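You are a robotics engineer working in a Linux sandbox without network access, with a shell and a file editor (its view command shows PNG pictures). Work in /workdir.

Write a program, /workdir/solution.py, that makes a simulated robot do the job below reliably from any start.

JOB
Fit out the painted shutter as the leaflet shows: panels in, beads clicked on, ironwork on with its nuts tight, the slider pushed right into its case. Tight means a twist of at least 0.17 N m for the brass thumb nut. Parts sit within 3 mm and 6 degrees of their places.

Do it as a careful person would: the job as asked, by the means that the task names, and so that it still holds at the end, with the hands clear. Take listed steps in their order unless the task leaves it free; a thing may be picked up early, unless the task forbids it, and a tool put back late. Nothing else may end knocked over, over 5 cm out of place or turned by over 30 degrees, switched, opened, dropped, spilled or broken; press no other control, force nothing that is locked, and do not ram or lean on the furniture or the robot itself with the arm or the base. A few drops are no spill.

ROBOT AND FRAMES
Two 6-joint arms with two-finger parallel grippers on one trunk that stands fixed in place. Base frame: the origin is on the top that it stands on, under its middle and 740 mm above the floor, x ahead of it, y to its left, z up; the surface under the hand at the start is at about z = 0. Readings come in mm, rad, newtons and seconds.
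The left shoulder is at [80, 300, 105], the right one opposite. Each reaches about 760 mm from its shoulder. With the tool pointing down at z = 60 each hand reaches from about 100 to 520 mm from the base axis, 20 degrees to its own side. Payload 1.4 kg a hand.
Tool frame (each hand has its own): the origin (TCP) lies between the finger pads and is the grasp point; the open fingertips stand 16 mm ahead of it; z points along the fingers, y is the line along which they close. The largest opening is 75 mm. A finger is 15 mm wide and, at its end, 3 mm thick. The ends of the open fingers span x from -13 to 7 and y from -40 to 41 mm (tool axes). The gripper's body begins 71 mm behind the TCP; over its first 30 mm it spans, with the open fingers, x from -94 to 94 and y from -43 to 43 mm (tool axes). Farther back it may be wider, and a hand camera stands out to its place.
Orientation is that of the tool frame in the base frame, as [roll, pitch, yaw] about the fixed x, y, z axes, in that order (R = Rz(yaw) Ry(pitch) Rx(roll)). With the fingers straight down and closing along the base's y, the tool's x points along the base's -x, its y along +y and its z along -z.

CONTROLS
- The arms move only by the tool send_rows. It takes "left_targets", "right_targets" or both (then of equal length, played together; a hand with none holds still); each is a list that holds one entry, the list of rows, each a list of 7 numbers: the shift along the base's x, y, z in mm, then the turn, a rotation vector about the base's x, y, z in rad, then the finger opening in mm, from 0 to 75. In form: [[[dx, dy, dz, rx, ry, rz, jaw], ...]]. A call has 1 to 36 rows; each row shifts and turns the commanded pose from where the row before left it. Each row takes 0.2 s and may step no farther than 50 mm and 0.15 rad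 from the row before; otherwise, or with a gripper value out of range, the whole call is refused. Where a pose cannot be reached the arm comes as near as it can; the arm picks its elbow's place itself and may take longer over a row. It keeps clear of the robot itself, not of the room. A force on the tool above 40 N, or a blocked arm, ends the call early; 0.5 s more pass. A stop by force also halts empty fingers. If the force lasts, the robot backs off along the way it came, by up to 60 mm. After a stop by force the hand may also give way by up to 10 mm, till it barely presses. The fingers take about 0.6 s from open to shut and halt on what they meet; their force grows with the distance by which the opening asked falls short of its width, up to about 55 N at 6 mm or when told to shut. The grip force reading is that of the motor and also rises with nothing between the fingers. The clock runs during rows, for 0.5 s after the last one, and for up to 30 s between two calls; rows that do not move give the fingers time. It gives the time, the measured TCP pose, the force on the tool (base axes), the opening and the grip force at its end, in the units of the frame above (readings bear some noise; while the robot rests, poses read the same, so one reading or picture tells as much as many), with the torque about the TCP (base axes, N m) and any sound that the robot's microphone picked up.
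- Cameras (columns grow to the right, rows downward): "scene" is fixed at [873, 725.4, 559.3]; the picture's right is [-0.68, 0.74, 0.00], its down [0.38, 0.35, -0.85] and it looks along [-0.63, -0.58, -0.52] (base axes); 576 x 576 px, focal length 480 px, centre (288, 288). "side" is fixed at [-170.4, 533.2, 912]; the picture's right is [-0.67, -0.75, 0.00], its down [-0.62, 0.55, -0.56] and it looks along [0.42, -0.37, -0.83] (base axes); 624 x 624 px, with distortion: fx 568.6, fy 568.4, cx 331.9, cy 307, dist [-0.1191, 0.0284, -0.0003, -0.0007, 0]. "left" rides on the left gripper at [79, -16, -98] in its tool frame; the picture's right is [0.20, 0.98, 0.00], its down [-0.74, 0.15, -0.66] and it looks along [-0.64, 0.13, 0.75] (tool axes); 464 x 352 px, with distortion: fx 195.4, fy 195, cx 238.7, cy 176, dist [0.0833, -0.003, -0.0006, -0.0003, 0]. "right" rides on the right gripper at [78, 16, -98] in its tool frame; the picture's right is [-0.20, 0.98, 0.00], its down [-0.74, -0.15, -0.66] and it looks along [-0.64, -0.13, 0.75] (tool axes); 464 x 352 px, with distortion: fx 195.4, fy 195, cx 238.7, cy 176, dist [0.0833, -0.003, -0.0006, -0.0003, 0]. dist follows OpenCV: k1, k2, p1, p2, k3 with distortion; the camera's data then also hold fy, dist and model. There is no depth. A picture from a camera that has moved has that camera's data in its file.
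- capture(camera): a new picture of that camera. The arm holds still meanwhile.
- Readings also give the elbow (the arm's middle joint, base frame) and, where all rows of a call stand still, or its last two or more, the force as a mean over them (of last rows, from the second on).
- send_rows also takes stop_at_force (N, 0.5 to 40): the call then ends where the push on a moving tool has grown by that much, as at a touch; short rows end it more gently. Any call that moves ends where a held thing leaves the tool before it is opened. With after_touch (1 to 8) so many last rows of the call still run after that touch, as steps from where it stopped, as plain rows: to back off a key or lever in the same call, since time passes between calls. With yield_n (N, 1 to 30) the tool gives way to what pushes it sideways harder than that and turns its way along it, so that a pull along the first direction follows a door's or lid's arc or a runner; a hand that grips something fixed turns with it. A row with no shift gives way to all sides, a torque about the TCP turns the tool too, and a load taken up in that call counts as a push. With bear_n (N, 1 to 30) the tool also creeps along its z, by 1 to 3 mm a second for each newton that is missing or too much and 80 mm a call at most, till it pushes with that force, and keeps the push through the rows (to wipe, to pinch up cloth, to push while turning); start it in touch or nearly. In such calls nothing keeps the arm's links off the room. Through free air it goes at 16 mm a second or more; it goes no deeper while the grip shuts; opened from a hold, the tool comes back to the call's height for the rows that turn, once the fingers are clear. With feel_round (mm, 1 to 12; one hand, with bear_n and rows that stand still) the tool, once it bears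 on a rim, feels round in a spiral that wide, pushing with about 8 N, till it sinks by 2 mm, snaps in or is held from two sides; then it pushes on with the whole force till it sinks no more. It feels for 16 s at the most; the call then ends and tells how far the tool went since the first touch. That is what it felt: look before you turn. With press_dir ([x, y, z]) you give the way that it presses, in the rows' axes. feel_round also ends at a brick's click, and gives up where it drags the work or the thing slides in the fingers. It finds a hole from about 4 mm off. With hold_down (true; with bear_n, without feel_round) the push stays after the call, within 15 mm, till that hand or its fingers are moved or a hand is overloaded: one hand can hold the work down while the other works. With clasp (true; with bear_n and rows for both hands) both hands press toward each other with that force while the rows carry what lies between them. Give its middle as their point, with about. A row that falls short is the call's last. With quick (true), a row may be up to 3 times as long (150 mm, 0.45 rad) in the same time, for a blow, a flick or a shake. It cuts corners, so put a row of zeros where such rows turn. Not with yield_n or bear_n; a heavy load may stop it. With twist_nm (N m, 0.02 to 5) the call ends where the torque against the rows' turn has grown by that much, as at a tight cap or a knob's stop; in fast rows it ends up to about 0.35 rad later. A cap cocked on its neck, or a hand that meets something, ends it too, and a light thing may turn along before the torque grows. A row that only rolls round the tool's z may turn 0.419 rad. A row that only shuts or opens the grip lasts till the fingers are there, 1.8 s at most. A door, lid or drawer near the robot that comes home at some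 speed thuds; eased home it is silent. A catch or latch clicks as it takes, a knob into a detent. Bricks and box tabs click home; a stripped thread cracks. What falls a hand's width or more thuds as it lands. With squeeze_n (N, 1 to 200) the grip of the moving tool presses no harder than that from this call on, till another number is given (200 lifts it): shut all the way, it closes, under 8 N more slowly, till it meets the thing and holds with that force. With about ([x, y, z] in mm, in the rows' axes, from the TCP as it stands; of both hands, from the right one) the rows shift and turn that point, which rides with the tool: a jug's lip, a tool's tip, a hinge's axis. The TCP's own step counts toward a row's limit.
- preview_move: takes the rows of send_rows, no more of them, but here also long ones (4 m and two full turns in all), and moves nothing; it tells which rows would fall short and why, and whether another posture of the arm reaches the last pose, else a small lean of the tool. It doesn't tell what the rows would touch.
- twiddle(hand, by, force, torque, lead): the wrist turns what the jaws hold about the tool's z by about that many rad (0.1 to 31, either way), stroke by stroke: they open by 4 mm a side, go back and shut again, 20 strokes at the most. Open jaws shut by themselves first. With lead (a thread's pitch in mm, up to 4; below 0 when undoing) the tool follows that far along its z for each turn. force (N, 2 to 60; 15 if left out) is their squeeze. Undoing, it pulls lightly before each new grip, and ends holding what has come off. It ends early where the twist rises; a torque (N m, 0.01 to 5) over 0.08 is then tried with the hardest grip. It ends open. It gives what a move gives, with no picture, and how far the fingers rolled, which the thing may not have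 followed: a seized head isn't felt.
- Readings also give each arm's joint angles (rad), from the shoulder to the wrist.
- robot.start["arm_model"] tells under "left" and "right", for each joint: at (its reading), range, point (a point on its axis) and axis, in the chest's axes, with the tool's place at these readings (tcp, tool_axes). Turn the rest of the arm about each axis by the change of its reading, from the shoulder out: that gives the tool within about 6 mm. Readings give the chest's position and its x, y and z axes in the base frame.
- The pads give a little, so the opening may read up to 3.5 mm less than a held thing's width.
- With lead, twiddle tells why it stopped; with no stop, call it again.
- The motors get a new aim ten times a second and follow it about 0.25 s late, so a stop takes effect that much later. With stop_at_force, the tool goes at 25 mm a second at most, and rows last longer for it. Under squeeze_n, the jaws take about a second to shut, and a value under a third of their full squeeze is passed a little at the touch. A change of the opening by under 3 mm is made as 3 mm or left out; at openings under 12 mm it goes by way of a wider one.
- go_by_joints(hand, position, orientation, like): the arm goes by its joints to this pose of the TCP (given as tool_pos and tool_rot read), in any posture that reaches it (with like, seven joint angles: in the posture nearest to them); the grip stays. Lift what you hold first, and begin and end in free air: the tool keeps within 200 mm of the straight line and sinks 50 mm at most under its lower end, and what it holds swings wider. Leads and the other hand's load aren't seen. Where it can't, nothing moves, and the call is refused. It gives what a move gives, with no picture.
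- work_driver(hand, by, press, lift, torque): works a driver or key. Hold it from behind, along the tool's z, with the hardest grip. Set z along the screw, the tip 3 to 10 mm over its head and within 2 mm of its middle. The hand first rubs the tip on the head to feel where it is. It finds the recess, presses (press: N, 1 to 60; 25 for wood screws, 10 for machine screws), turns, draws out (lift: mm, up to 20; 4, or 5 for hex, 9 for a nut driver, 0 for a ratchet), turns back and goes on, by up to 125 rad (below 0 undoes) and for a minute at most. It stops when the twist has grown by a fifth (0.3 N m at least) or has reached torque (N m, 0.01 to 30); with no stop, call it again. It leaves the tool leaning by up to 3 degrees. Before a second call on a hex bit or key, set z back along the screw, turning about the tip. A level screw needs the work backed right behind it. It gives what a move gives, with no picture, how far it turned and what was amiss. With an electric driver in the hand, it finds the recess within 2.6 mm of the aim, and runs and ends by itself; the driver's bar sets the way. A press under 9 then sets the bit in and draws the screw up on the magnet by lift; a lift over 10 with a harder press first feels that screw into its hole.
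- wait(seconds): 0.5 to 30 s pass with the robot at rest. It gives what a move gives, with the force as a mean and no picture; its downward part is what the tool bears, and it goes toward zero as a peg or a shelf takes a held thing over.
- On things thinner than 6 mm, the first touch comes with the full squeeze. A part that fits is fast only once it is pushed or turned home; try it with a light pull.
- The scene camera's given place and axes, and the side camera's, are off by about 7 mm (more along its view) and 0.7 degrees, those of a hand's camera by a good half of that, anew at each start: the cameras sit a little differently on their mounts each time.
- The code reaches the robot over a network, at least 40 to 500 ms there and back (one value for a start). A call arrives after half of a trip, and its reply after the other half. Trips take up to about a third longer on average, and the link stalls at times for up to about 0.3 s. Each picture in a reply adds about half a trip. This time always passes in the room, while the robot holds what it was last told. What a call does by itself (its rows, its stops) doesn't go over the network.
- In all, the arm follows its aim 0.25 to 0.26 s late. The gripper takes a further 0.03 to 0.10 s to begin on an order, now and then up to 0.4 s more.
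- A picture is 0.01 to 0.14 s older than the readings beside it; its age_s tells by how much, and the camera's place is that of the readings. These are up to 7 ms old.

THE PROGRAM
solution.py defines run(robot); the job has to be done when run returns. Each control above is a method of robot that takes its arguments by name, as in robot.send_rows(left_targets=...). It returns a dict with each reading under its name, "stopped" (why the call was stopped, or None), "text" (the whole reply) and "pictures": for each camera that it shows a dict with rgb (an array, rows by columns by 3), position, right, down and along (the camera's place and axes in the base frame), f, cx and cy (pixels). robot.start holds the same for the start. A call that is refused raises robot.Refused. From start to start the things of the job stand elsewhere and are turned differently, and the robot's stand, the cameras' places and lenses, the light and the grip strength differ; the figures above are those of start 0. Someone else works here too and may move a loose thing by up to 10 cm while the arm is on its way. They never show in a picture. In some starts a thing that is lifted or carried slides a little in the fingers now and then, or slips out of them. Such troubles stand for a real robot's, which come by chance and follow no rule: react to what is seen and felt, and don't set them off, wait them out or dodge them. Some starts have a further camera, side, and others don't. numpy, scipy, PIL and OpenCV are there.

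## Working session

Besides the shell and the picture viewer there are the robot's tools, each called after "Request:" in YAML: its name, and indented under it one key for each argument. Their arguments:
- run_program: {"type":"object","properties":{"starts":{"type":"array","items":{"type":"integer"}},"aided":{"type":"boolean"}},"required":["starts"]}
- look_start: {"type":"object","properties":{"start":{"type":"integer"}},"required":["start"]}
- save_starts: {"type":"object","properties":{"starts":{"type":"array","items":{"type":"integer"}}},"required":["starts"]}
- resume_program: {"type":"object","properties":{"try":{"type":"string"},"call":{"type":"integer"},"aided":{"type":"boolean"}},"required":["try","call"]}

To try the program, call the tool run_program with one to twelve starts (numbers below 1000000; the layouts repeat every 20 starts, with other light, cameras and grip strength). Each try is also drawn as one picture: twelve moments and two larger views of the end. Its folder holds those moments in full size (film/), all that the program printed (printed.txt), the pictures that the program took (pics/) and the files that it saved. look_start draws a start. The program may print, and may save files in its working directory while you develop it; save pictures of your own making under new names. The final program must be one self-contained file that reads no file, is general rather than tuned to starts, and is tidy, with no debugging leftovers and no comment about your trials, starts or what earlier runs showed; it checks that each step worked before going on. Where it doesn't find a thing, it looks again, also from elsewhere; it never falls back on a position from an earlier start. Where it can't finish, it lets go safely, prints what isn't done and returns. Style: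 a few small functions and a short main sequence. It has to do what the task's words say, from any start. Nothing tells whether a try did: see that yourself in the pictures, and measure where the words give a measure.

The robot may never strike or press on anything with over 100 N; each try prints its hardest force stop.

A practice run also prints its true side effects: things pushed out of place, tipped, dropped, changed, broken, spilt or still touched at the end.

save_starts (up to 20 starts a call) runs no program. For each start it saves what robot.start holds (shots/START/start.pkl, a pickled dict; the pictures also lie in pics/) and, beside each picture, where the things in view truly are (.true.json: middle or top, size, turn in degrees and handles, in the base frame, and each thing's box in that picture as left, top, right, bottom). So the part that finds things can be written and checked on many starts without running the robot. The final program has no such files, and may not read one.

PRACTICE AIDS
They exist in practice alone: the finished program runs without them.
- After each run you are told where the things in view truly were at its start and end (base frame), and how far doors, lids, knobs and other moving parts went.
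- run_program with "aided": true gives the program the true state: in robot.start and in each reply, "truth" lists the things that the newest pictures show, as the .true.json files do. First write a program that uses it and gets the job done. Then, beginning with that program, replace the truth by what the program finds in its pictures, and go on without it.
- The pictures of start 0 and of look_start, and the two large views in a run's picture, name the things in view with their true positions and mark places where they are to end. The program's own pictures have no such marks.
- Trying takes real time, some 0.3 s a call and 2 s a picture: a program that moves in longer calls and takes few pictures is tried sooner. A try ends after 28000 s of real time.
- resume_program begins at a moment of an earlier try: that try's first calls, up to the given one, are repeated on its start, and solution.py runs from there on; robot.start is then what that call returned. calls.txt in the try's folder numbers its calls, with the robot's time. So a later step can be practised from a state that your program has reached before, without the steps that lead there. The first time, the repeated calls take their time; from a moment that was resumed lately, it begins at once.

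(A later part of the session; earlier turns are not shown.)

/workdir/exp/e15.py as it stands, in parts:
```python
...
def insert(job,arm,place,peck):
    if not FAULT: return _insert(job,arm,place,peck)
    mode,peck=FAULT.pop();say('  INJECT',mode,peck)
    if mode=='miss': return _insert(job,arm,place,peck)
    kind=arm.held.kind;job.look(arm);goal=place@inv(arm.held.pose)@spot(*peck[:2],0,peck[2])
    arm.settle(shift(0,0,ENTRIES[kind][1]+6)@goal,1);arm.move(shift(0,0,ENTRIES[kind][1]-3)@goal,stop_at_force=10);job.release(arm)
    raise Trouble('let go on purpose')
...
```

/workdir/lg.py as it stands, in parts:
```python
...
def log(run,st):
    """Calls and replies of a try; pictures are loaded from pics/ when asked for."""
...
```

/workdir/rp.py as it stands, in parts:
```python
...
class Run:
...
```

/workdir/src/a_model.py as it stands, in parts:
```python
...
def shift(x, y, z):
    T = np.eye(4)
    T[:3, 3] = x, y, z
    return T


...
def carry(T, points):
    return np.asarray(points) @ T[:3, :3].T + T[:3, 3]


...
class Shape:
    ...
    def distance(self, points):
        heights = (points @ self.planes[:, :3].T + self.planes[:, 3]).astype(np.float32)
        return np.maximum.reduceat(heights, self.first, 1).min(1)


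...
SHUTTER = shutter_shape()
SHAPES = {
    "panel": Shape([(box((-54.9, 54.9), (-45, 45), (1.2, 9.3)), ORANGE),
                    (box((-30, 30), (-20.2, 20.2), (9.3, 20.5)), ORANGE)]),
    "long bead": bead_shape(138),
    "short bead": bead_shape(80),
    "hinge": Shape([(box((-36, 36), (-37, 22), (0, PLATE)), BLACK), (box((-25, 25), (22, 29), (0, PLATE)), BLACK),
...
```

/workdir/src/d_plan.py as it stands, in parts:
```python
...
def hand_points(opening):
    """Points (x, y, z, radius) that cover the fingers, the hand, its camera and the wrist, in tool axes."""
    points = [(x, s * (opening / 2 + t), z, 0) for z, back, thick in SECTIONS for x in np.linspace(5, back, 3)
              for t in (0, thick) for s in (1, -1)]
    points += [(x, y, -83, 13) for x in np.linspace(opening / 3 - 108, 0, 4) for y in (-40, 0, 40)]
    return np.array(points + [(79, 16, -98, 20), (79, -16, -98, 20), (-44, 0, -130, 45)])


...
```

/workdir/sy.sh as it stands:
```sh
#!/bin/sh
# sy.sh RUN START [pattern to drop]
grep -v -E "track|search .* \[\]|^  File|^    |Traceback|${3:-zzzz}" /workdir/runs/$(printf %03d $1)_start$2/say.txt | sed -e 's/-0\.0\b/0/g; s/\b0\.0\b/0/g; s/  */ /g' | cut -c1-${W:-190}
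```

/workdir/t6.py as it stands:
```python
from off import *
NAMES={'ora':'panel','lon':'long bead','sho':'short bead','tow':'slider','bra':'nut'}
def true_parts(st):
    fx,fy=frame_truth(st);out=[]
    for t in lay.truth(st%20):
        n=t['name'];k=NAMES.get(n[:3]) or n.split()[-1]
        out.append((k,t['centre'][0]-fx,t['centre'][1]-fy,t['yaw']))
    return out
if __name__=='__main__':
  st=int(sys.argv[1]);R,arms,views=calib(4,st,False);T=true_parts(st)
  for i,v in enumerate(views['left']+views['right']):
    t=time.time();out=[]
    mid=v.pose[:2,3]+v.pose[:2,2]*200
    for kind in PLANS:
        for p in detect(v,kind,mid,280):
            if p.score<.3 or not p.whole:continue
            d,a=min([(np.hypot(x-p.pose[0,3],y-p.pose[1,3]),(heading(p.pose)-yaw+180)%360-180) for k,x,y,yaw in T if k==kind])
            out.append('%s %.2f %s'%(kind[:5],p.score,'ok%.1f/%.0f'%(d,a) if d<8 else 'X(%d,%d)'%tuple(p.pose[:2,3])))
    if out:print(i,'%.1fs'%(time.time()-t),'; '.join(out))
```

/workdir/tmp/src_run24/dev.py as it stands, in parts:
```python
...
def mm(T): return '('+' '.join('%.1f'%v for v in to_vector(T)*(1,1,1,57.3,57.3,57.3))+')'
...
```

View /workdir/v/a.png

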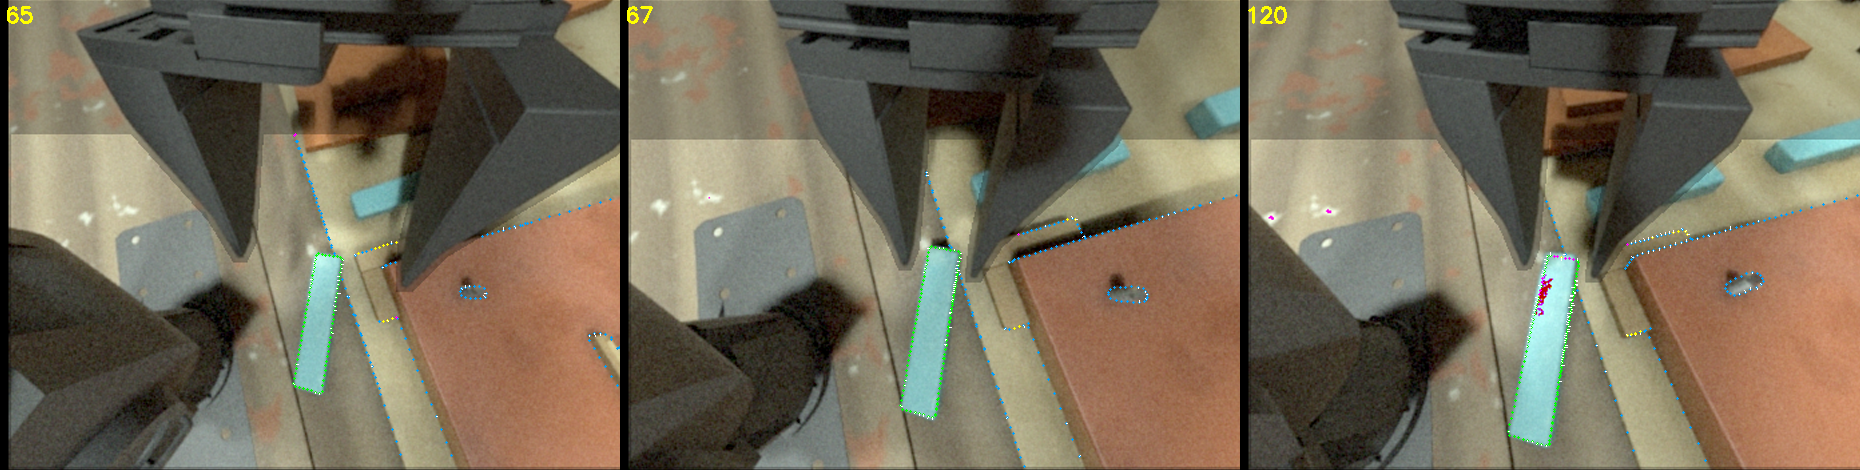

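```bash
cd /workdir && cat > t63.py <<'E'
from rp import *
r=Run(26,103)
def rd(rep,a='left'):
    T=shift(*rep[a+'_tool_pos']);T[:3,:3]=Rotation.from_euler('xyz',rep[a+'_tool_rot']).as_matrix();return T
for look,stop in ((47,56),(67,69),(80,83),(94,96),(107,109),(120,126),(138,140)):
    k=r.K[look];tool=k['pose']@inv(k['mount'])@inv(rd(r.L[look-1][2]))@rd(r.L[stop][2])
    hp=hand_points(30);pts=carry(tool,hp[:,:3]);o=[]
    for name,sh,po in [('sh',SHUTTER,np.eye(4))]+[(q[0],SHAPES[q[0]],q[1]) for q in k['parts']]:
        d=sh.distance(carry(inv(po),pts))-hp[:,3];j=d.argmin();o.append((round(float(d[j]),1),name,hp[j,:3].tolist(),pts[j].round(1).tolist()))
    print(stop,mm(tool),sorted(o)[:2])
E
python t63.py; W=170 ./sy.sh 25 103 "track|mistrust|confirm|locate" | grep -n -A12 "^short bead.*(-17" | head -40
```

```text
56 (-163.2 211.7 28.1 77.5 -136.4 27.7) [(4.0, 'sh', [-20.0, -21.0, 0.0], [-135.5, 216.5, 21.2]), (4.7, 'short bead', [-31.0, -23.0, -12.0], [-126.8, 229.2, 26.8])]
69 (-157.9 209.5 34.8 80.0 -131.0 21.9) [(4.0, 'sh', [-12.0, -19.5, 7.0], [-137.3, 206.8, 23.0]), (8.0, 'short bead', [-31.0, -15.0, -12.0], [-129.6, 232.0, 30.1])]
83 (-160.2 211.4 32.6 79.9 -135.3 28.8) [(4.3, 'sh', [-12.0, -19.5, 7.0], [-138.3, 208.4, 23.3]), (8.4, 'short bead', [-31.0, -15.0, -12.0], [-131.4, 233.8, 30.5])]
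96 (-160.9 209.6 32.5 79.6 -133.4 30.8) [(4.1, 'sh', [-12.0, -19.5, 7.0], [-139.2, 206.4, 23.1]), (7.2, 'short bead', [-31.0, -15.0, -12.0], [-132.4, 232.1, 29.3])]
109 (-160.4 208.7 33.7 79.8 -131.5 21.7) [(2.9, 'sh', [-12.0, -19.5, 7.0], [-139.7, 205.9, 21.9]), (7.0, 'short bead', [-31.0, -15.0, -12.0], [-131.9, 231.0, 29.1])]
126 (-163.7 205.6 25.1 85.3 -142.7 11.5) [(0.7, 'sh', [-20.0, -21.0, 0.0], [-136.0, 212.6, 19.7]), (6.7, 'short bead', [-31.0, -15.0, -12.0], [-134.8, 227.6, 28.3])]
140 (-161.6 209.3 31.9 79.9 -135.5 27.6) [(3.3, 'sh', [-12.0, -19.5, 7.0], [-139.9, 206.4, 22.3]), (7.7, 'short bead', [-31.0, -15.0, -12.0], [-132.8, 231.6, 29.8])]
63:short bead 372 left tilt -30 cost 9.0 (-172.6 183.6 3.0 0.4 -1.2 61.9) -> (-90.0 80.0 36.7 0 0 90.0)
64- shove? 372 26.3 4.2
65- at grip (9.0 -1.1 -11.5 0.6 2.4 -0.7) TROUBLE 380 the hand does not get to it F[-0.7 -0.2 0.2] w29.5 row 2: FORCE
66:short bead 387 left tilt -30 cost 10.9 (-172.4 183.7 2.8 0.2 -1.9 62.1) -> (-90.0 80.0 36.7 0 0 90.0)
67- shove? 387 26.3 6.2
68- at grip (6.5 -0.2 -14.9 0.3 1.5 -0.2) TROUBLE 393 the hand does not get to it F[-0.6 0.4 -0.9] w29.9 row 1: FORCE
69:short bead 400 left tilt -30 cost 13.3 (-172.3 183.5 2.8 0 -2.0 61.8) -> (-90.0 80.0 36.7 0 0 90.0)
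70- shove? 400 26.3 8.6
71- at grip (8.7 2.1 -8.8 0 1.5 0.2) TROUBLE 408 the hand does not get to it F[ 0.2 -0.2 0.2] w29.9 row 2: FORCE
72:short bead 415 left tilt -30 cost 15.3 (-172.2 183.6 2.8 -0.1 -2.1 61.9) -> (-90.0 80.0 36.7 0 0 90.0)
73- shove? 415 26.4 10.6
74- at grip (8.2 0.8 -9.3 0.6 2.3 -0.5) TROUBLE 421 the hand does not get to it F[-0.9 0. 1.1] w29.9 row 2: FORCE
75:short bead 428 left tilt -45 cost 16.0 (-172.3 183.6 2.5 0 -2.2 62.0) -> (-90.0 80.0 36.7 0 0 90.0)
76- shove? 428 26.4 10.0
77- at grip (9.0 0.8 -12.8 -0.7 1.4 -0.5) TROUBLE 436 the hand does not get to it F[2.1 2. 5.4] w30.6 row 1: FORCE
78:short bead 443 left tilt -30 cost 17.2 (-172.4 183.8 2.7 0.2 -1.6 62.0) -> (-90.0 80.0 36.7 0 0 90.0)
79- shove? 443 26.4 12.4
80- at grip (5.1 -1.4 -15.8 0.6 1.3 -0.2) TROUBLE 451 the hand does not get to it F[-0.1 -0.9 0.2] w29.9 row 1: FORCE
81:short bead 458 left tilt -45 cost 17.8 (-172.5 183.5 2.6 0.2 -2.0 62.0) -> (-90.0 80.0 36.7 0 0 90.0)
82- shove? 458 26.3 11.8
83- at grip (7.4 0.2 -16.2 0.2 1.6 -0.2) TROUBLE 466 the hand does not get to it F[-0.4 -0.6 0.5] w30.2 row 1: FORCE
84:short bead 473 left tilt -15 cost 18.9 (-172.5 183.5 2.8 0.1 -1.8 61.9) -> (-90.0 80.0 36.7 0 0 90.0)
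85- shove? 473 26.3 14.9
86- at grip (1.0 -0.6 -15.1 0.1 0.2 0.3) TROUBLE 480 the hand does not get to it F[-0.6 -0.7 -0.4] w30.2 row 1: FORCE
87:short bead 487 left tilt -30 cost 19.0 (-172.4 183.7 2.2 0.3 -1.8 62.0) -> (-90.0 80.0 36.7 0 0 90.0)
88- shove? 487 26.4 14.3
89- at grip (4.4 1.3 -13.3 -0.3 0.9 0.1) TROUBLE 495 the hand does not get to it F[ 0.2 0.2 -0.3] w29.5 row 1: FORCE
90:short bead 503 left tilt -45 cost 17.7 (-172.4 183.6 3.1 0.4 -2.1 61.7) -> (-90.0 80.0 36.7 0 0 90.0)
91- shove? 503 26.3 11.7
92- at grip (7.3 0.4 -15.9 -0.1 1.5 -0.5) TROUBLE 511 the hand does not get to it F[ 0. -1. 0.5] w29.9 row 1: FORCE
93:short bead 519 left tilt -45 cost 20.0 (-172.4 183.6 2.6 -0.3 -1.8 61.9) -> (-90.0 400.0 9.0 0 0 135.0)
94- shove? 519 26.3 13.7
95- at grip (12.1 3.3 -17.3 -1.6 2.3 -1.6) TROUBLE 529 the hand does not get to it F[0.6 3.6 9.8] w29.9 stops so far: 1, the hardest at 49 N / row 1: the force on the tool p
96:short bead 537 left tilt -15 cost 20.2 (-172.5 183.6 2.5 0 -1.5 62.1) -> (-90.0 80.0 36.7 0 0 90.0)
97- shove? 537 26.3 16.2
98- at grip (0.6 -0.8 -15.7 0 0.2 0.6) TROUBLE 543 the hand does not get to it F[-1.4 -0.6 -0.3] w30.2 stops so far: 1, the hardest at 49 N / row 1: FORCE
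99:short bead 550 left tilt -45 cost 20.7 (-172.4 183.6 2.9 0.3 -1.9 61.9) -> (-90.0 80.0 36.7 0 0 90.0)
100- shove? 550 26.3 14.7
101- at grip (5.6 2.6 -15.6 -1.0 0.8 0.4) TROUBLE 558 the hand does not get to it F[0.7 0.4 1.5] w30.6 stops so far: 1, the hardest at 49 N / row 1: FORCE
102:short bead 565 left tilt -30 cost 21.1 (-172.4 183.6 2.7 -0.2 -2.2 61.9) -> (-90.0 80.0 36.7 0 0 90.0)
```

```bash
cd /workdir && cat > t64.py <<'E'
import lg,numpy as np
for st in (103,112,117,119,107,115):
    L=lg.log(26,st);last={}
    for n,(c,k,r) in enumerate(L[:60]):
        for t in r.get('truth') or []:
            p=np.array(t.get('centre',t.get('top',[0,0,0])))
            if t['name'] in last and np.linalg.norm(p-last[t['name']])>8 and 'nut' not in t['name']: print(st,n,t['name'],last[t['name']],p,t.get('turn_deg',t.get('turn')))
            last[t['name']]=p
        if n>37:break
E
python t64.py; python - <<'E'
import sys;sys.path.insert(0,'/workdir')
import lg
L=lg.log(26,103)
for t in L[0][2]['truth']: print({k:v for k,v in t.items() if k not in('box',)} if 'short' in t['name'] else '',end='')
E
```

```text
103 0 orange shutter panel [241. 449.  20.] [361. 497.  20.] None
103 0 black shutter hinge [522. 512.  17.] [482. 402.  17.] None
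103 0 long teal bead strip [ 302. -190.   16.] [ 350. -190.   16.] None
103 0 long teal bead strip [ 350. -190.   16.] [ 398. -190.   16.] None
103 0 long teal bead strip [ 398. -190.   16.] [ 446. -190.   16.] None
103 0 short teal bead strip [156. 298.  12.] [239. 358.  16.] None
103 0 short teal bead strip [239. 358.  16.] [437. 560.  16.] None
103 0 short teal bead strip [437. 560.  16.] [361. 358.  16.] None
103 1 orange shutter panel [361. 497.  20.] [241. 449.  20.] None
103 1 orange shutter panel [241. 449.  20.] [361. 497.  20.] None
103 1 black shutter hinge [482. 402.  17.] [522. 512.  17.] None
103 1 black shutter hinge [522. 512.  17.] [482. 402.  17.] None
103 1 long teal bead strip [ 446. -190.   16.] [ 302. -190.   16.] None
103 1 long teal bead strip [ 302. -190.   16.] [ 350. -190.   16.] None
103 1 long teal bead strip [ 350. -190.   16.] [ 398. -190.   16.] None
103 1 long teal bead strip [ 398. -190.   16.] [ 446. -190.   16.] None
103 1 short teal bead strip [361. 358.  16.] [156. 298.  12.] None
103 1 short teal bead strip [156. 298.  12.] [239. 358.  16.] None
103 1 short teal bead strip [239. 358.  16.] [437. 560.  16.] None
103 1 short teal bead strip [437. 560.  16.] [361. 358.  16.] None
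103 2 orange shutter panel [361. 497.  20.] [241. 449.  20.] None
103 2 orange shutter panel [241. 449.  20.] [361. 497.  20.] None
103 2 black shutter hinge [482. 402.  17.] [522. 512.  17.] None
103 2 black shutter hinge [522. 512.  17.] [482. 402.  17.] None
103 2 long teal bead strip [ 446. -190.   16.] [ 302. -190.   16.] None
103 2 long teal bead strip [ 302. -190.   16.] [ 350. -190.   16.] None
103 2 long teal bead strip [ 350. -190.   16.] [ 398. -190.   16.] None
103 2 long teal bead strip [ 398. -190.   16.] [ 446. -190.   16.] None
103 2 short teal bead strip [361. 358.  16.] [156. 298.  12.] None
103 2 short teal bead strip [156. 298.  12.] [239. 358.  16.] None
103 2 short teal bead strip [239. 358.  16.] [437. 560.  16.] None
103 2 short teal bead strip [437. 560.  16.] [361. 358.  16.] None
103 3 orange shutter panel [361. 497.  20.] [241. 449.  20.] None
103 3 orange shutter panel [241. 449.  20.] [361. 497.  20.] None
103 3 black shutter hinge [482. 402.  17.] [522. 512.  17.] None
103 3 black shutter hinge [522. 512.  17.] [482. 402.  17.] None
103 3 long teal bead strip [ 446. -190.   16.] [ 302. -190.   16.] None
103 3 long teal bead strip [ 302. -190.   16.] [ 350. -190.   16.] None
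103 3 long teal bead strip [ 350. -190.   16.] [ 398. -190.   16.] None
103 3 long teal bead strip [ 398. -190.   16.] [ 446. -190.   16.] None
103 3 short teal bead strip [361. 358.  16.] [156. 298.  12.] None
103 3 short teal bead strip [156. 298.  12.] [239. 358.  16.] None
103 3 short teal bead strip [239. 358.  16.] [437. 560.  16.] None
103 3 short teal bead strip [437. 560.  16.] [361. 358.  16.] None
103 4 orange shutter panel [361. 497.  20.] [241. 449.  20.] None
103 4 orange shutter panel [241. 449.  20.] [361. 497.  20.] None
103 4 black shutter hinge [482. 402.  17.] [522. 512.  17.] None
103 4 black shutter hinge [522. 512.  17.] [482. 402.  17.] None
103 4 long teal bead strip [ 446. -190.   16.] [ 302. -190.   16.] None
103 4 long teal bead strip [ 302. -190.   16.] [ 350. -190.   16.] None
103 4 long teal bead strip [ 350. -190.   16.] [ 398. -190.   16.] None
103 4 long teal bead strip [ 398. -190.   16.] [ 446. -190.   16.] None
103 4 short teal bead strip [361. 358.  16.] [156. 298.  12.] None
103 4 short teal bead strip [156. 298.  12.] [239. 358.  16.] None
103 4 short teal bead strip [239. 358.  16.] [437. 560.  16.] None
103 4 short teal bead strip [437. 560.  16.] [361. 358.  16.] None
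103 5 orange shutter panel [361. 497.  20.] [241. 449.  20.] None
103 5 orange shutter panel [241. 449.  20.] [361. 497.  20.] None
103 5 black shutter hinge [482. 402.  17.] [522. 512.  17.] None
103 5 black shutter hinge [522. 512.  17.] [482. 402.  17.] None
103 5 long teal bead strip [ 446. -190.   16.] [ 302. -190.   16.] None
103 5 long teal bead strip [ 302. -190.   16.] [ 350. -190.   16.] None
103 5 long teal bead strip [ 350. -190.   16.] [ 398. -190.   16.] None
103 5 long teal bead strip [ 398. -190.   16.] [ 446. -190.   16.] None
103 5 short teal bead strip [361. 358.  16.] [156. 298.  12.] None
103 5 short teal bead strip [156. 298.  12.] [239. 358.  16.] None
103 5 short teal bead strip [239. 358.  16.] [437. 560.  16.] None
103 5 short teal bead strip [437. 560.  16.] [361. 358.  16.] None
103 6 orange shutter panel [361. 497.  20.] [241. 449.  20.] None
103 6 orange shutter panel [241. 449.  20.] [361. 497.  20.] None
103 6 black shutter hinge [482. 402.  17.] [522. 512.  17.] None
103 6 black shutter hinge [522. 512.  17.] [482. 402.  17.] None
103 6 long teal bead strip [ 446. -190.   16.] [ 302. -190.   16.] None
103 6 long teal bead strip [ 302. -190.   16.] [ 350. -190.   16.] None
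103 6 long teal bead strip [ 350. -190.   16.] [ 398. -190.   16.] None
103 6 long teal bead strip [ 398. -190.   16.] [ 446. -190.   16.] None
103 6 short teal bead strip [361. 358.  16.] [156. 298.  12.] None
103 6 short teal bead strip [156. 298.  12.] [239. 358.  16.] None
103 6 short teal bead strip [239. 358.  16.] [437. 560.  16.] None
103 6 short teal bead strip [437. 560.  16.] [361. 358.  16.] None
103 7 orange shutter panel [361. 497.  20.] [241. 449.  20.] None
103 7 orange shutter panel [241. 449.  20.] [361. 497.  20.] None
103 7 black shutter hinge [482. 402.  17.] [522. 512.  17.] None
103 7 black shutter hinge [522. 512.  17.] [482. 402.  17.] None
103 7 long teal bead strip [ 446. -190.   16.] [ 302. -190.   16.] None
103 7 long teal bead strip [ 302. -190.   16.] [ 350. -190.   16.] None
103 7 long teal bead strip [ 350. -190.   16.] [ 398. -190.   16.] None
103 7 long teal bead strip [ 398. -190.   16.] [ 446. -190.   16.] None
103 7 short teal bead strip [361. 358.  16.] [156. 298.  12.] None
103 7 short teal bead strip [156. 298.  12.] [239. 358.  16.] None
103 7 short teal bead strip [239. 358.  16.] [437. 560.  16.] None
103 7 short teal bead strip [437. 560.  16.] [361. 358.  16.] None
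103 8 orange shutter panel [361. 497.  20.] [241. 449.  20.] None
103 8 orange shutter panel [241. 449.  20.] [361. 497.  20.] None
103 8 black shutter hinge [482. 402.  17.] [522. 512.  17.] None
103 8 black shutter hinge [522. 512.  17.] [482. 402.  17.] None
103 8 long teal bead strip [ 446. -190.   16.] [ 302. -190.   16.] None
103 8 long teal bead strip [ 302. -190.   16.] [ 350. -190.   16.] None
103 8 long teal bead strip [ 350. -190.   16.] [ 398. -190.   16.] None
103 8 long teal bead strip [ 398. -190.   16.] [ 446. -190.   16.] None
103 8 short teal bead strip [361. 358.  16.] [156. 298.  12.] None
103 8 short teal bead strip [156. 298.  12.] [239. 358.  16.] None
103 8 short teal bead strip [239. 358.  16.] [437. 560.  16.] None
103 8 short teal bead strip [437. 560.  16.] [361. 358.  16.] None
103 9 orange shutter panel [361. 497.  20.] [241. 449.  20.] None
103 9 orange shutter panel [241. 449.  20.] [361. 497.  20.] None
103 9 black shutter hinge [482. 402.  17.] [522. 512.  17.] None
103 9 black shutter hinge [522. 512.  17.] [482. 402.  17.] None
103 9 long teal bead strip [ 446. -190.   16.] [ 302. -190.   16.] None
103 9 long teal bead strip [ 302. -190.   16.] [ 350. -190.   16.] None
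103 9 long teal bead strip [ 350. -190.   16.] [ 398. -190.   16.] None
103 9 long teal bead strip [ 398. -190.   16.] [ 446. -190.   16.] None
103 9 short teal bead strip [361. 358.  16.] [156. 298.  12.] None
103 9 short teal bead strip [156. 298.  12.] [239. 358.  16.] None
103 9 short teal bead strip [239. 358.  16.] [437. 560.  16.] None
103 9 short teal bead strip [437. 560.  16.] [361. 358.  16.] None
103 10 orange shutter panel [361. 497.  20.] [241. 449.  20.] None
103 10 orange shutter panel [241. 449.  20.] [361. 497.  20.] None
103 10 black shutter hinge [482. 402.  17.] [522. 512.  17.] None
103 10 black shutter hinge [522. 512.  17.] [482. 402.  17.] None
103 10 long teal bead strip [ 446. -190.   16.] [ 302. -190.   16.] None
103 10 long teal bead strip [ 302. -190.   16.] [ 350. -190.   16.] None
103 10 long teal bead strip [ 350. -190.   16.] [ 398. -190.   16.] None
103 10 long teal bead strip [ 398. -190.   16.] [ 446. -190.   16.] None
103 10 short teal bead strip [361. 358.  16.] [156. 298.  12.] None
103 10 short teal bead strip [156. 298.  12.] [239. 358.  16.] None
103 10 short teal bead strip [239. 358.  16.] [437. 560.  16.] None
103 10 short teal bead strip [437. 560.  16.] [361. 358.  16.] None
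103 11 orange shutter panel [361. 497.  20.] [241. 449.  20.] None
103 11 orange shutter panel [241. 449.  20.] [361. 497.  20.] None
103 11 black shutter hinge [482. 402.  17.] [522. 512.  17.] None
103 11 black shutter hinge [522. 512.  17.] [482. 402.  17.] None
103 11 long teal bead strip [ 446. -190.   16.] [ 302. -190.   16.] None
103 11 long teal bead strip [ 302. -190.   16.] [ 350. -190.   16.] None
103 11 long teal bead strip [ 350. -190.   16.] [ 398. -190.   16.] None
103 11 long teal bead strip [ 398. -190.   16.] [ 446. -190.   16.] None
103 11 short teal bead strip [361. 358.  16.] [156. 298.  12.] None
103 11 short teal bead strip [156. 298.  12.] [239. 358.  16.] None
103 11 short teal bead strip [239. 358.  16.] [437. 560.  16.] None
103 11 short teal bead strip [437. 560.  16.] [361. 358.  16.] None
103 12 orange shutter panel [361. 497.  20.] [241. 449.  20.] None
103 12 orange shutter panel [241. 449.  20.] [361. 497.  20.] None
103 12 black shutter hinge [482. 402.  17.] [522. 512.  17.] None
103 12 black shutter hinge [522. 512.  17.] [482. 402.  17.] None
103 12 long teal bead strip [ 446. -190.   16.] [ 302. -190.   16.] None
103 12 long teal bead strip [ 302. -190.   16.] [ 350. -190.   16.] None
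103 12 long teal bead strip [ 350. -190.   16.] [ 398. -190.   16.] None
103 12 long teal bead strip [ 398. -190.   16.] [ 446. -190.   16.] None
103 12 short teal bead strip [361. 358.  16.] [156. 298.  12.] None
103 12 short teal bead strip [156. 298.  12.] [239. 358.  16.] None
103 12 short teal bead strip [239. 358.  16.] [437. 560.  16.] None
103 12 short teal bead strip [437. 560.  16.] [361. 358.  16.] None
103 13 orange shutter panel [361. 497.  20.] [241. 449.  20.] None
103 13 orange shutter panel [241. 449.  20.] [361. 497.  20.] None
103 13 black shutter hinge [482. 402.  17.] [522. 512.  17.] None
103 13 black shutter hinge [522. 512.  17.] [482. 402.  17.] None
103 13 long teal bead strip [ 446. -190.   16.] [ 302. -190.   16.] None
103 13 long teal bead strip [ 302. -190.   16.] [ 350. -190.   16.] None
103 13 long teal bead strip [ 350. -190.   16.] [ 398. -190.   16.] None
103 13 long teal bead strip [ 398. -190.   16.] [ 446. -190.   16.] None
103 13 short teal bead strip [361. 358.  16.] [156. 298.  12.] None
103 13 short teal bead strip [156. 298.  12.] [239. 358.  16.] None
103 13 short teal bead strip [239. 358.  16.] [437. 560.  16.] None
103 13 short teal bead strip [437. 560.  16.] [361. 358.  16.] None
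103 14 orange shutter panel [361. 497.  20.] [241. 449.  20.] None
103 14 orange shutter panel [241. 449.  20.] [361. 497.  20.] None
103 14 black shutter hinge [482. 402.  17.] [522. 512.  17.] None
103 14 black shutter hinge [522. 512.  17.] [482. 402.  17.] None
103 14 long teal bead strip [ 446. -190.   16.] [ 302. -190.   16.] None
103 14 long teal bead strip [ 302. -190.   16.] [ 350. -190.   16.] None
103 14 long teal bead strip [ 350. -190.   16.] [ 398. -190.   16.] None
103 14 long teal bead strip [ 398. -190.   16.] [ 446. -190.   16.] None
103 14 short teal bead strip [361. 358.  16.] [156. 298.  12.] None
103 14 short teal bead strip [156. 298.  12.] [239. 358.  16.] None
103 14 short teal bead strip [239. 358.  16.] [437. 560.  16.] None
103 14 short teal bead strip [437. 560.  16.] [361. 358.  16.] None
103 15 orange shutter panel [361. 497.  20.] [241. 449.  20.] None
103 15 orange shutter panel [241. 449.  20.] [361. 497.  20.] None
103 15 black shutter hinge [482. 402.  17.] [522. 512.  17.] None
103 15 black shutter hinge [522. 512.  17.] [482. 402.  17.] None
103 15 long teal bead strip [ 446. -190.   16.] [ 302. -190.   16.] None
103 15 long teal bead strip [ 302. -190.   16.] [ 350. -190.   16.] None
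103 15 long teal bead strip [ 350. -190.   16.] [ 398. -190.   16.] None
103 15 long teal bead strip [ 398. -190.   16.] [ 446. -190.   16.] None
103 15 short teal bead strip [361. 358.  16.] [156. 298.  12.] None
103 15 short teal bead strip [156. 298.  12.] [239. 358.  16.] None
103 15 short teal bead strip [239. 358.  16.] [437. 560.  16.] None
103 15 short teal bead strip [437. 560.  16.] [361. 358.  16.] None
103 16 orange shutter panel [361. 497.  20.] [241. 449.  20.] None
103 16 orange shutter panel [241. 449.  20.] [361. 497.  20.] None
103 16 black shutter hinge [482. 402.  17.] [522. 512.  17.] None
103 16 black shutter hinge [522. 512.  17.] [482. 402.  17.] None
103 16 long teal bead strip [ 446. -190.   16.] [ 302. -190.   16.] None
103 16 long teal bead strip [ 302. -190.   16.] [ 350. -190.   16.] None
103 16 long teal bead strip [ 350. -190.   16.] [ 398. -190.   16.] None
103 16 long teal bead strip [ 398. -190.   16.] [ 446. -190.   16.] None
103 16 short teal bead strip [361. 358.  16.] [156. 298.  12.] None
103 16 short teal bead strip [156. 298.  12.] [239. 358.  16.] None
103 16 short teal bead strip [239. 358.  16.] [437. 560.  16.] None
103 16 short teal bead strip [437. 560.  16.] [361. 358.  16.] None
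103 17 orange shutter panel [361. 497.  20.] [241. 449.  20.] None
103 17 orange shutter panel [241. 449.  20.] [361. 497.  20.] None
103 17 black shutter hinge [482. 402.  17.] [522. 512.  17.] None
103 17 black shutter hinge [522. 512.  17.] [482. 402.  17.] None
103 17 long teal bead strip [ 446. -190.   16.] [ 302. -190.   16.] None
103 17 long teal bead strip [ 302. -190.   16.] [ 350. -190.   16.] None
103 17 long teal bead strip [ 350. -190.   16.] [ 398. -190.   16.] None
103 17 long teal bead strip [ 398. -190.   16.] [ 446. -190.   16.] None
103 17 short teal bead strip [361. 358.  16.] [156. 298.  12.] None
103 17 short teal bead strip [156. 298.  12.] [239. 358.  16.] None
103 17 short teal bead strip [239. 358.  16.] [437. 560.  16.] None
103 17 short teal bead strip [437. 560.  16.] [361. 358.  16.] None
103 18 orange shutter panel [361. 497.  20.] [241. 449.  20.] None
103 18 orange shutter panel [241. 449.  20.] [361. 497.  20.] None
103 18 black shutter hinge [482. 402.  17.] [522. 512.  17.] None
103 18 black shutter hinge [522. 512.  17.] [482. 402.  17.] None
103 18 long teal bead strip [ 446. -190.   16.] [ 302. -190.   16.] None
103 18 long teal bead strip [ 302. -190.   16.] [ 350. -190.   16.] None
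103 18 long teal bead strip [ 350. -190.   16.] [ 398. -190.   16.] None
< truncated lines 220-2576 >
...ne
115 21 short teal bead strip [311. 358.  16.] [189. 405.  16.] None
115 21 short teal bead strip [189. 405.  16.] [189. 358.  16.] None
115 21 short teal bead strip [189. 358.  16.] [224. 646.   7.] None
115 21 short teal bead strip [224. 646.   7.] [311. 358.  16.] None
115 22 orange shutter panel [311. 497.  20.] [176. 522.  20.] None
115 22 orange shutter panel [176. 522.  20.] [311. 497.  20.] None
115 22 black shutter hinge [452. 404.  17.] [432. 510.  17.] None
115 22 black shutter hinge [432. 510.  17.] [452. 404.  17.] None
115 22 long teal bead strip [ 396. -190.   16.] [ 252. -190.   16.] None
115 22 long teal bead strip [ 252. -190.   16.] [ 300. -190.   16.] None
115 22 long teal bead strip [ 300. -190.   16.] [ 348. -190.   16.] None
115 22 long teal bead strip [ 348. -190.   16.] [ 396. -190.   16.] None
115 22 short teal bead strip [311. 358.  16.] [189. 405.  16.] None
115 22 short teal bead strip [189. 405.  16.] [189. 358.  16.] None
115 22 short teal bead strip [189. 358.  16.] [224. 646.   7.] None
115 22 short teal bead strip [224. 646.   7.] [311. 358.  16.] None
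115 23 orange shutter panel [311. 497.  20.] [176. 522.  20.] None
115 23 orange shutter panel [176. 522.  20.] [311. 497.  20.] None
115 23 black shutter hinge [452. 404.  17.] [432. 510.  17.] None
115 23 black shutter hinge [432. 510.  17.] [452. 404.  17.] None
115 23 long teal bead strip [ 396. -190.   16.] [ 252. -190.   16.] None
115 23 long teal bead strip [ 252. -190.   16.] [ 300. -190.   16.] None
115 23 long teal bead strip [ 300. -190.   16.] [ 348. -190.   16.] None
115 23 long teal bead strip [ 348. -190.   16.] [ 396. -190.   16.] None
115 23 short teal bead strip [311. 358.  16.] [189. 405.  16.] None
115 23 short teal bead strip [189. 405.  16.] [189. 358.  16.] None
115 23 short teal bead strip [189. 358.  16.] [224. 646.   7.] None
115 23 short teal bead strip [224. 646.   7.] [311. 358.  16.] None
115 24 orange shutter panel [311. 497.  20.] [176. 522.  20.] None
115 24 orange shutter panel [176. 522.  20.] [311. 497.  20.] None
115 24 black shutter hinge [452. 404.  17.] [432. 510.  17.] None
115 24 black shutter hinge [432. 510.  17.] [452. 404.  17.] None
115 24 long teal bead strip [ 396. -190.   16.] [ 252. -190.   16.] None
115 24 long teal bead strip [ 252. -190.   16.] [ 300. -190.   16.] None
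115 24 long teal bead strip [ 300. -190.   16.] [ 348. -190.   16.] None
115 24 long teal bead strip [ 348. -190.   16.] [ 396. -190.   16.] None
115 24 short teal bead strip [311. 358.  16.] [189. 405.  16.] None
115 24 short teal bead strip [189. 405.  16.] [189. 358.  16.] None
115 24 short teal bead strip [189. 358.  16.] [224. 646.   7.] None
115 24 short teal bead strip [224. 646.   7.] [311. 358.  16.] None
115 25 orange shutter panel [311. 497.  20.] [176. 522.  20.] None
115 25 orange shutter panel [176. 522.  20.] [311. 497.  20.] None
115 25 black shutter hinge [452. 404.  17.] [432. 510.  17.] None
115 25 black shutter hinge [432. 510.  17.] [452. 404.  17.] None
115 25 long teal bead strip [ 396. -190.   16.] [ 252. -190.   16.] None
115 25 long teal bead strip [ 252. -190.   16.] [ 300. -190.   16.] None
115 25 long teal bead strip [ 300. -190.   16.] [ 348. -190.   16.] None
115 25 long teal bead strip [ 348. -190.   16.] [ 396. -190.   16.] None
115 25 short teal bead strip [311. 358.  16.] [189. 405.  16.] None
115 25 short teal bead strip [189. 405.  16.] [189. 358.  16.] None
115 25 short teal bead strip [189. 358.  16.] [224. 646.   7.] None
115 25 short teal bead strip [224. 646.   7.] [311. 358.  16.] None
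115 26 orange shutter panel [311. 497.  20.] [176. 522.  20.] None
115 26 orange shutter panel [176. 522.  20.] [311. 497.  20.] None
115 26 black shutter hinge [452. 404.  17.] [432. 510.  17.] None
115 26 black shutter hinge [432. 510.  17.] [452. 404.  17.] None
115 26 long teal bead strip [ 396. -190.   16.] [ 252. -190.   16.] None
115 26 long teal bead strip [ 252. -190.   16.] [ 300. -190.   16.] None
115 26 long teal bead strip [ 300. -190.   16.] [ 348. -190.   16.] None
115 26 long teal bead strip [ 348. -190.   16.] [ 396. -190.   16.] None
115 26 short teal bead strip [311. 358.  16.] [189. 405.  16.] None
115 26 short teal bead strip [189. 405.  16.] [189. 358.  16.] None
115 26 short teal bead strip [189. 358.  16.] [224. 646.   7.] None
115 26 short teal bead strip [224. 646.   7.] [311. 358.  16.] None
115 27 orange shutter panel [311. 497.  20.] [176. 522.  20.] None
115 27 orange shutter panel [176. 522.  20.] [311. 497.  20.] None
115 27 black shutter hinge [452. 404.  17.] [432. 510.  17.] None
115 27 black shutter hinge [432. 510.  17.] [452. 404.  17.] None
115 27 long teal bead strip [ 396. -190.   16.] [ 252. -190.   16.] None
115 27 long teal bead strip [ 252. -190.   16.] [ 300. -190.   16.] None
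115 27 long teal bead strip [ 300. -190.   16.] [ 348. -190.   16.] None
115 27 long teal bead strip [ 348. -190.   16.] [ 396. -190.   16.] None
115 27 short teal bead strip [311. 358.  16.] [189. 405.  16.] None
115 27 short teal bead strip [189. 405.  16.] [189. 358.  16.] None
115 27 short teal bead strip [189. 358.  16.] [224. 646.   7.] None
115 27 short teal bead strip [224. 646.   7.] [311. 358.  16.] None
115 28 orange shutter panel [311. 497.  20.] [176. 522.  20.] None
115 28 orange shutter panel [176. 522.  20.] [311. 497.  20.] None
115 28 black shutter hinge [452. 404.  17.] [432. 510.  17.] None
115 28 black shutter hinge [432. 510.  17.] [452. 404.  17.] None
115 28 long teal bead strip [ 396. -190.   16.] [ 252. -190.   16.] None
115 28 long teal bead strip [ 252. -190.   16.] [ 300. -190.   16.] None
115 28 long teal bead strip [ 300. -190.   16.] [ 348. -190.   16.] None
115 28 long teal bead strip [ 348. -190.   16.] [ 396. -190.   16.] None
115 28 short teal bead strip [311. 358.  16.] [189. 405.  16.] None
115 28 short teal bead strip [189. 405.  16.] [189. 358.  16.] None
115 28 short teal bead strip [189. 358.  16.] [224. 646.   7.] None
115 28 short teal bead strip [224. 646.   7.] [311. 358.  16.] None
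115 29 orange shutter panel [311. 497.  20.] [176. 522.  20.] None
115 29 orange shutter panel [176. 522.  20.] [311. 497.  20.] None
115 29 black shutter hinge [452. 404.  17.] [432. 510.  17.] None
115 29 black shutter hinge [432. 510.  17.] [452. 404.  17.] None
115 29 long teal bead strip [ 396. -190.   16.] [ 252. -190.   16.] None
115 29 long teal bead strip [ 252. -190.   16.] [ 300. -190.   16.] None
115 29 long teal bead strip [ 300. -190.   16.] [ 348. -190.   16.] None
115 29 long teal bead strip [ 348. -190.   16.] [ 396. -190.   16.] None
115 29 short teal bead strip [311. 358.  16.] [189. 405.  16.] None
115 29 short teal bead strip [189. 405.  16.] [189. 358.  16.] None
115 29 short teal bead strip [189. 358.  16.] [224. 646.   7.] None
115 29 short teal bead strip [224. 646.   7.] [311. 358.  16.] None
115 30 orange shutter panel [311. 497.  20.] [176. 522.  20.] None
115 30 orange shutter panel [176. 522.  20.] [311. 497.  20.] None
115 30 black shutter hinge [452. 404.  17.] [432. 510.  17.] None
115 30 black shutter hinge [432. 510.  17.] [452. 404.  17.] None
115 30 long teal bead strip [ 396. -190.   16.] [ 252. -190.   16.] None
115 30 long teal bead strip [ 252. -190.   16.] [ 300. -190.   16.] None
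115 30 long teal bead strip [ 300. -190.   16.] [ 348. -190.   16.] None
115 30 long teal bead strip [ 348. -190.   16.] [ 396. -190.   16.] None
115 30 short teal bead strip [311. 358.  16.] [189. 405.  16.] None
115 30 short teal bead strip [189. 405.  16.] [189. 358.  16.] None
115 30 short teal bead strip [189. 358.  16.] [224. 646.   7.] None
115 30 short teal bead strip [224. 646.   7.] [311. 358.  16.] None
115 31 orange shutter panel [311. 497.  20.] [176. 522.  20.] None
115 31 orange shutter panel [176. 522.  20.] [311. 497.  20.] None
115 31 black shutter hinge [452. 404.  17.] [432. 510.  17.] None
115 31 black shutter hinge [432. 510.  17.] [452. 404.  17.] None
115 31 long teal bead strip [ 396. -190.   16.] [ 252. -190.   16.] None
115 31 long teal bead strip [ 252. -190.   16.] [ 300. -190.   16.] None
115 31 long teal bead strip [ 300. -190.   16.] [ 348. -190.   16.] None
115 31 long teal bead strip [ 348. -190.   16.] [ 396. -190.   16.] None
115 31 short teal bead strip [311. 358.  16.] [189. 405.  16.] None
115 31 short teal bead strip [189. 405.  16.] [189. 358.  16.] None
115 31 short teal bead strip [189. 358.  16.] [224. 646.   7.] None
115 31 short teal bead strip [224. 646.   7.] [311. 358.  16.] None
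115 32 orange shutter panel [311. 497.  20.] [176. 522.  20.] None
115 32 orange shutter panel [176. 522.  20.] [311. 497.  20.] None
115 32 black shutter hinge [452. 404.  17.] [432. 510.  17.] None
115 32 black shutter hinge [432. 510.  17.] [452. 404.  17.] None
115 32 long teal bead strip [ 396. -190.   16.] [ 252. -190.   16.] None
115 32 long teal bead strip [ 252. -190.   16.] [ 300. -190.   16.] None
115 32 long teal bead strip [ 300. -190.   16.] [ 348. -190.   16.] None
115 32 long teal bead strip [ 348. -190.   16.] [ 396. -190.   16.] None
115 32 short teal bead strip [311. 358.  16.] [189. 405.  16.] None
115 32 short teal bead strip [189. 405.  16.] [189. 358.  16.] None
115 32 short teal bead strip [189. 358.  16.] [224. 646.   7.] None
115 32 short teal bead strip [224. 646.   7.] [311. 358.  16.] None
115 33 orange shutter panel [311. 497.  20.] [176. 522.  20.] None
115 33 orange shutter panel [176. 522.  20.] [311. 497.  20.] None
115 33 black shutter hinge [452. 404.  17.] [432. 510.  17.] None
115 33 black shutter hinge [432. 510.  17.] [452. 404.  17.] None
115 33 long teal bead strip [ 396. -190.   16.] [ 252. -190.   16.] None
115 33 long teal bead strip [ 252. -190.   16.] [ 300. -190.   16.] None
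115 33 long teal bead strip [ 300. -190.   16.] [ 348. -190.   16.] None
115 33 long teal bead strip [ 348. -190.   16.] [ 396. -190.   16.] None
115 33 short teal bead strip [311. 358.  16.] [189. 405.  16.] None
115 33 short teal bead strip [189. 405.  16.] [189. 358.  16.] None
115 33 short teal bead strip [189. 358.  16.] [224. 646.   7.] None
115 33 short teal bead strip [224. 646.   7.] [311. 358.  16.] None
115 34 orange shutter panel [311. 497.  20.] [176. 522.  20.] None
115 34 orange shutter panel [176. 522.  20.] [311. 497.  20.] None
115 34 black shutter hinge [452. 404.  17.] [432. 510.  17.] None
115 34 black shutter hinge [432. 510.  17.] [452. 404.  17.] None
115 34 long teal bead strip [ 396. -190.   16.] [ 252. -190.   16.] None
115 34 long teal bead strip [ 252. -190.   16.] [ 300. -190.   16.] None
115 34 long teal bead strip [ 300. -190.   16.] [ 348. -190.   16.] None
115 34 long teal bead strip [ 348. -190.   16.] [ 396. -190.   16.] None
115 34 short teal bead strip [311. 358.  16.] [189. 405.  16.] None
115 34 short teal bead strip [189. 405.  16.] [189. 358.  16.] None
115 34 short teal bead strip [189. 358.  16.] [224. 646.   7.] None
115 34 short teal bead strip [224. 646.   7.] [311. 358.  16.] None
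115 35 orange shutter panel [311. 497.  20.] [176. 522.  20.] None
115 35 orange shutter panel [176. 522.  20.] [311. 497.  20.] None
115 35 black shutter hinge [452. 404.  17.] [432. 510.  17.] None
115 35 black shutter hinge [432. 510.  17.] [452. 404.  17.] None
115 35 long teal bead strip [ 396. -190.   16.] [ 252. -190.   16.] None
115 35 long teal bead strip [ 252. -190.   16.] [ 300. -190.   16.] None
115 35 long teal bead strip [ 300. -190.   16.] [ 348. -190.   16.] None
115 35 long teal bead strip [ 348. -190.   16.] [ 396. -190.   16.] None
115 35 short teal bead strip [311. 358.  16.] [189. 405.  16.] None
115 35 short teal bead strip [189. 405.  16.] [189. 358.  16.] None
115 35 short teal bead strip [189. 358.  16.] [224. 646.   7.] None
115 35 short teal bead strip [224. 646.   7.] [311. 358.  16.] None
115 36 orange shutter panel [311. 497.  20.] [176. 522.  20.] None
115 36 orange shutter panel [176. 522.  20.] [311. 497.  20.] None
115 36 black shutter hinge [452. 404.  17.] [432. 510.  17.] None
115 36 black shutter hinge [432. 510.  17.] [452. 404.  17.] None
115 36 long teal bead strip [ 396. -190.   16.] [ 252. -190.   16.] None
115 36 long teal bead strip [ 252. -190.   16.] [ 300. -190.   16.] None
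115 36 long teal bead strip [ 300. -190.   16.] [ 348. -190.   16.] None
115 36 long teal bead strip [ 348. -190.   16.] [ 396. -190.   16.] None
115 36 short teal bead strip [311. 358.  16.] [189. 405.  16.] None
115 36 short teal bead strip [189. 405.  16.] [189. 358.  16.] None
115 36 short teal bead strip [189. 358.  16.] [224. 646.   7.] None
115 36 short teal bead strip [224. 646.   7.] [311. 358.  16.] None
115 37 orange shutter panel [311. 497.  20.] [176. 522.  20.] None
115 37 orange shutter panel [176. 522.  20.] [311. 497.  20.] None
115 37 black shutter hinge [452. 404.  17.] [432. 510.  17.] None
115 37 black shutter hinge [432. 510.  17.] [452. 404.  17.] None
115 37 long teal bead strip [ 396. -190.   16.] [ 252. -190.   16.] None
115 37 long teal bead strip [ 252. -190.   16.] [ 300. -190.   16.] None
115 37 long teal bead strip [ 300. -190.   16.] [ 348. -190.   16.] None
115 37 long teal bead strip [ 348. -190.   16.] [ 396. -190.   16.] None
115 37 short teal bead strip [311. 358.  16.] [189. 405.  16.] None
115 37 short teal bead strip [189. 405.  16.] [189. 358.  16.] None
115 37 short teal bead strip [189. 358.  16.] [224. 646.   7.] None
115 37 short teal bead strip [224. 646.   7.] [311. 358.  16.] None
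115 38 orange shutter panel [311. 497.  20.] [176. 522.  20.] None
115 38 orange shutter panel [176. 522.  20.] [311. 497.  20.] None
115 38 black shutter hinge [452. 404.  17.] [432. 510.  17.] None
115 38 black shutter hinge [432. 510.  17.] [452. 404.  17.] None
115 38 long teal bead strip [ 396. -190.   16.] [ 252. -190.   16.] None
115 38 long teal bead strip [ 252. -190.   16.] [ 300. -190.   16.] None
115 38 long teal bead strip [ 300. -190.   16.] [ 348. -190.   16.] None
115 38 long teal bead strip [ 348. -190.   16.] [ 396. -190.   16.] None
115 38 short teal bead strip [311. 358.  16.] [189. 405.  16.] None
115 38 short teal bead strip [189. 405.  16.] [189. 358.  16.] None
115 38 short teal bead strip [189. 358.  16.] [224. 646.   7.] None
115 38 short teal bead strip [224. 646.   7.] [311. 358.  16.] None
{'name': 'short teal bead strip', 'centre': [156.0, 298.0, 12.0], 'size': [18.0, 80.0, 14.0], 'yaw': -29.0, 'tilt': 11, 'foot_top_z': [0.0, 24.0]}{'name': 'short teal bead strip', 'centre': [239.0, 358.0, 16.0], 'size': [18.0, 80.0, 14.0], 'yaw': -90.0, 'tilt': 0, 'foot_top_z': [9.0, 23.0]}{'name': 'short teal bead strip', 'centre': [437.0, 560.0, 16.0], 'size': [18.0, 80.0, 14.0], 'yaw': 14.0, 'tilt': 0, 'foot_top_z': [9.0, 23.0]}{'name': 'short teal bead strip', 'centre': [361.0, 358.0, 16.0], 'size': [18.0, 80.0, 14.0], 'yaw': -90.0, 'tilt': 0, 'foot_top_z': [9.0, 23.0]}
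```

```bash
cd /workdir && ls shots | sort -n | tr '\n' ' ' | cut -c1-400; echo; cat lay.py | head -20; sed -n 1,45p mock.py | cut -c1-220
```

```text
0 1 2 3 4 5 6 7 8 9 10 11 12 13 14 15 16 17 18 19 

import glob,json,collections,numpy as np,cv2
def truth(i):
    th={}
    for f in glob.glob(f'shots/{i}/pics/*.true.json'):
        for t in json.load(open(f))['things']:
            th[(t['name'],tuple(t['centre']))]=t
    return list(th.values())
if __name__=='__main__':
  tiles=[]
  for i in range(20):
    T=truth(i)
    S=0.34
    im=np.full((240,520,3),255,np.uint8)
    P=lambda x,y:(int(260-y*S),int(220-x*S))
    for y in (300,-300):
        cv2.circle(im,P(60,y),5,(0,0,0),-1); cv2.circle(im,P(60,y),int(500*S),(200,200,200),1)
    for t in T:
        c=np.array(t['centre'][:2]);a=np.radians(t['yaw']);R=np.array([[np.cos(a),-np.sin(a)],[np.sin(a),np.cos(a)]])
        q=[c+R@(np.array(t['size'][:2])*k/2) for k in np.array([[1,1],[1,-1],[-1,-1],[-1,1]])]
        col={'ora':(0,120,255),'bla':(0,0,0),'lon':(200,200,0),'sho':(200,200,0),'tow':(120,120,120),'bra':(0,200,200)}[t['name'][:3]]
"""dev only: kinematic stand-in for logic tests.  python mock.py START [slip_every]"""
import sys,pickle,copy,os,numpy as np,cv2
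sys.path.insert(0,'/workdir')
import solution as S
from solution import *
from t6 import true_parts
from off import frame_truth
RGB=np.array([np.exp(c[0]/.45-(c[1]+c[2])/3)*np.exp([c[1],0,c[2]])-8 for c in COLOURS]);RGB[BENCH]=(110,95,78);RGB[STEEL]=(190,190,195);RGB[BLACK]=(40,40,40)
class Mock:
    class Refused(Exception):pass
    def __init__(s,st,slip=0):
        s.start=pickle.load(open(f'/workdir/shots/{st}/start.pkl','rb'));s.state={k:v for k,v in s.start.items() if k!='pictures'}
        s.W=shift(*frame_truth(st),0);s.arms={n:Arm(s,n,set()) for n in('left','right')};s.T={n:a.foot@a.reading() for n,a in s.arms.items()}
        s.parts=[Part(k,spot(x,y,ground(np.array([[x,y,0.]]))[0],yaw+(90 if k=='short bead' else 0))) for k,x,y,yaw in true_parts(st)]
        s.parts+=[Part('nut',spot(x,-418,9)) for x in(-25,31,87,143)]
        for p in s.parts:
            if st in(2,19) and p.kind=='short bead' and p.pose[0,3]<-150:p.pose=resting(p.shape,spot(-170,140,0,90)@rolled(p.kind,90),[])[0]
        s.held={n:None for n in s.arms};s.w={n:75. for n in s.arms};s.t=0;s.slip=slip;s.picks=0;s.turned=0;s.rng=np.random.default_rng(st);s.doom=None
    def reply(s,**k):
        for n,T in s.T.items():
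            s.state.update({n+'_tool_pos':T[:3,3].tolist(),n+'_tool_rot':Rotation.from_matrix(T[:3,:3]).as_euler('xyz').tolist(),n+'_gripper_width':s.w[n]})
        return {**s.state,'stopped':None,'text':'','time_s':s.t,**k}
    def drop(s,n,tumble=False):
        p=s.held[n][0];s.held[n]=None
        if min(norm((p.pose-q)[:3,3]) for q in STEPS[p.kind])<7 and p.pose[2,2]>.9:
            p.pose=min((v for q in STEPS[p.kind] for v in variants(p.kind,q)),key=lambda v:apart(v,p.pose));return
        roll=stance(p.kind,p.pose) if not tumble else s.rng.choice((0,*ROLLS.get(p.kind,())))
        print('   mock drop',p.kind,roll,p.middle()) if tumble or roll else 0
        p.pose=resting(p.shape,spot(*p.middle()[:2],0,heading(p.pose)+tumble*s.rng.uniform(-40,40))@laid(p.kind,roll),[q for q in s.parts if q is not p])[-1]
    def send_rows(s,**k):
        n='left' if 'left_targets' in k else 'right';rows=k[n+'_targets'][0];out={};assert 1<=len(rows)<=36
        for r in rows:
            q=3 if k.get('quick') else 1
            if norm(r[:3])>50*q or norm(r[3:6])>.15*q:raise s.Refused('row too long')
            T=s.T[n].copy();T[:3,3]+=r[:3];T[:3,:3]=cv2.Rodrigues(np.array(r[3:6]))[0]@T[:3,:3];s.T[n]=T;s.t+=.2;tool=inv(s.W)@T
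            if s.held[n]:
                p=s.held[n][0];q=min(STEPS[p.kind],key=lambda q:norm((q-p.pose)[:3,3]));d=(tool@s.held[n][1]-q)[:3,3];out_,_,last=ENTRIES[p.kind];last=last*(s.turned<1)
                if norm(d)<16 and d@out_<last:T[:3,3]+=out_*(last-d@out_);tool=inv(s.W)@T
            if s.arms[n].slack(inverse(inv(s.arms[n].foot)@T))<-.01:print('   unreachable row',inverse(inv(s.arms[n].foot)@T).round(2))
            if r[6]==0 and not s.held[n]:
                s.w[n]=0
                for p in s.parts:
                    for g in GRIPS[p.kind]:
                        if norm((p.pose@g.pose-tool)[:3,3])<6 and abs((p.pose@g.pose)[:3,1]@tool[:3,1])>.95:s.held[n]=(p,inv(tool)@p.pose);s.w[n]=g.width-1
                if 'squeeze_n' not in k:
```

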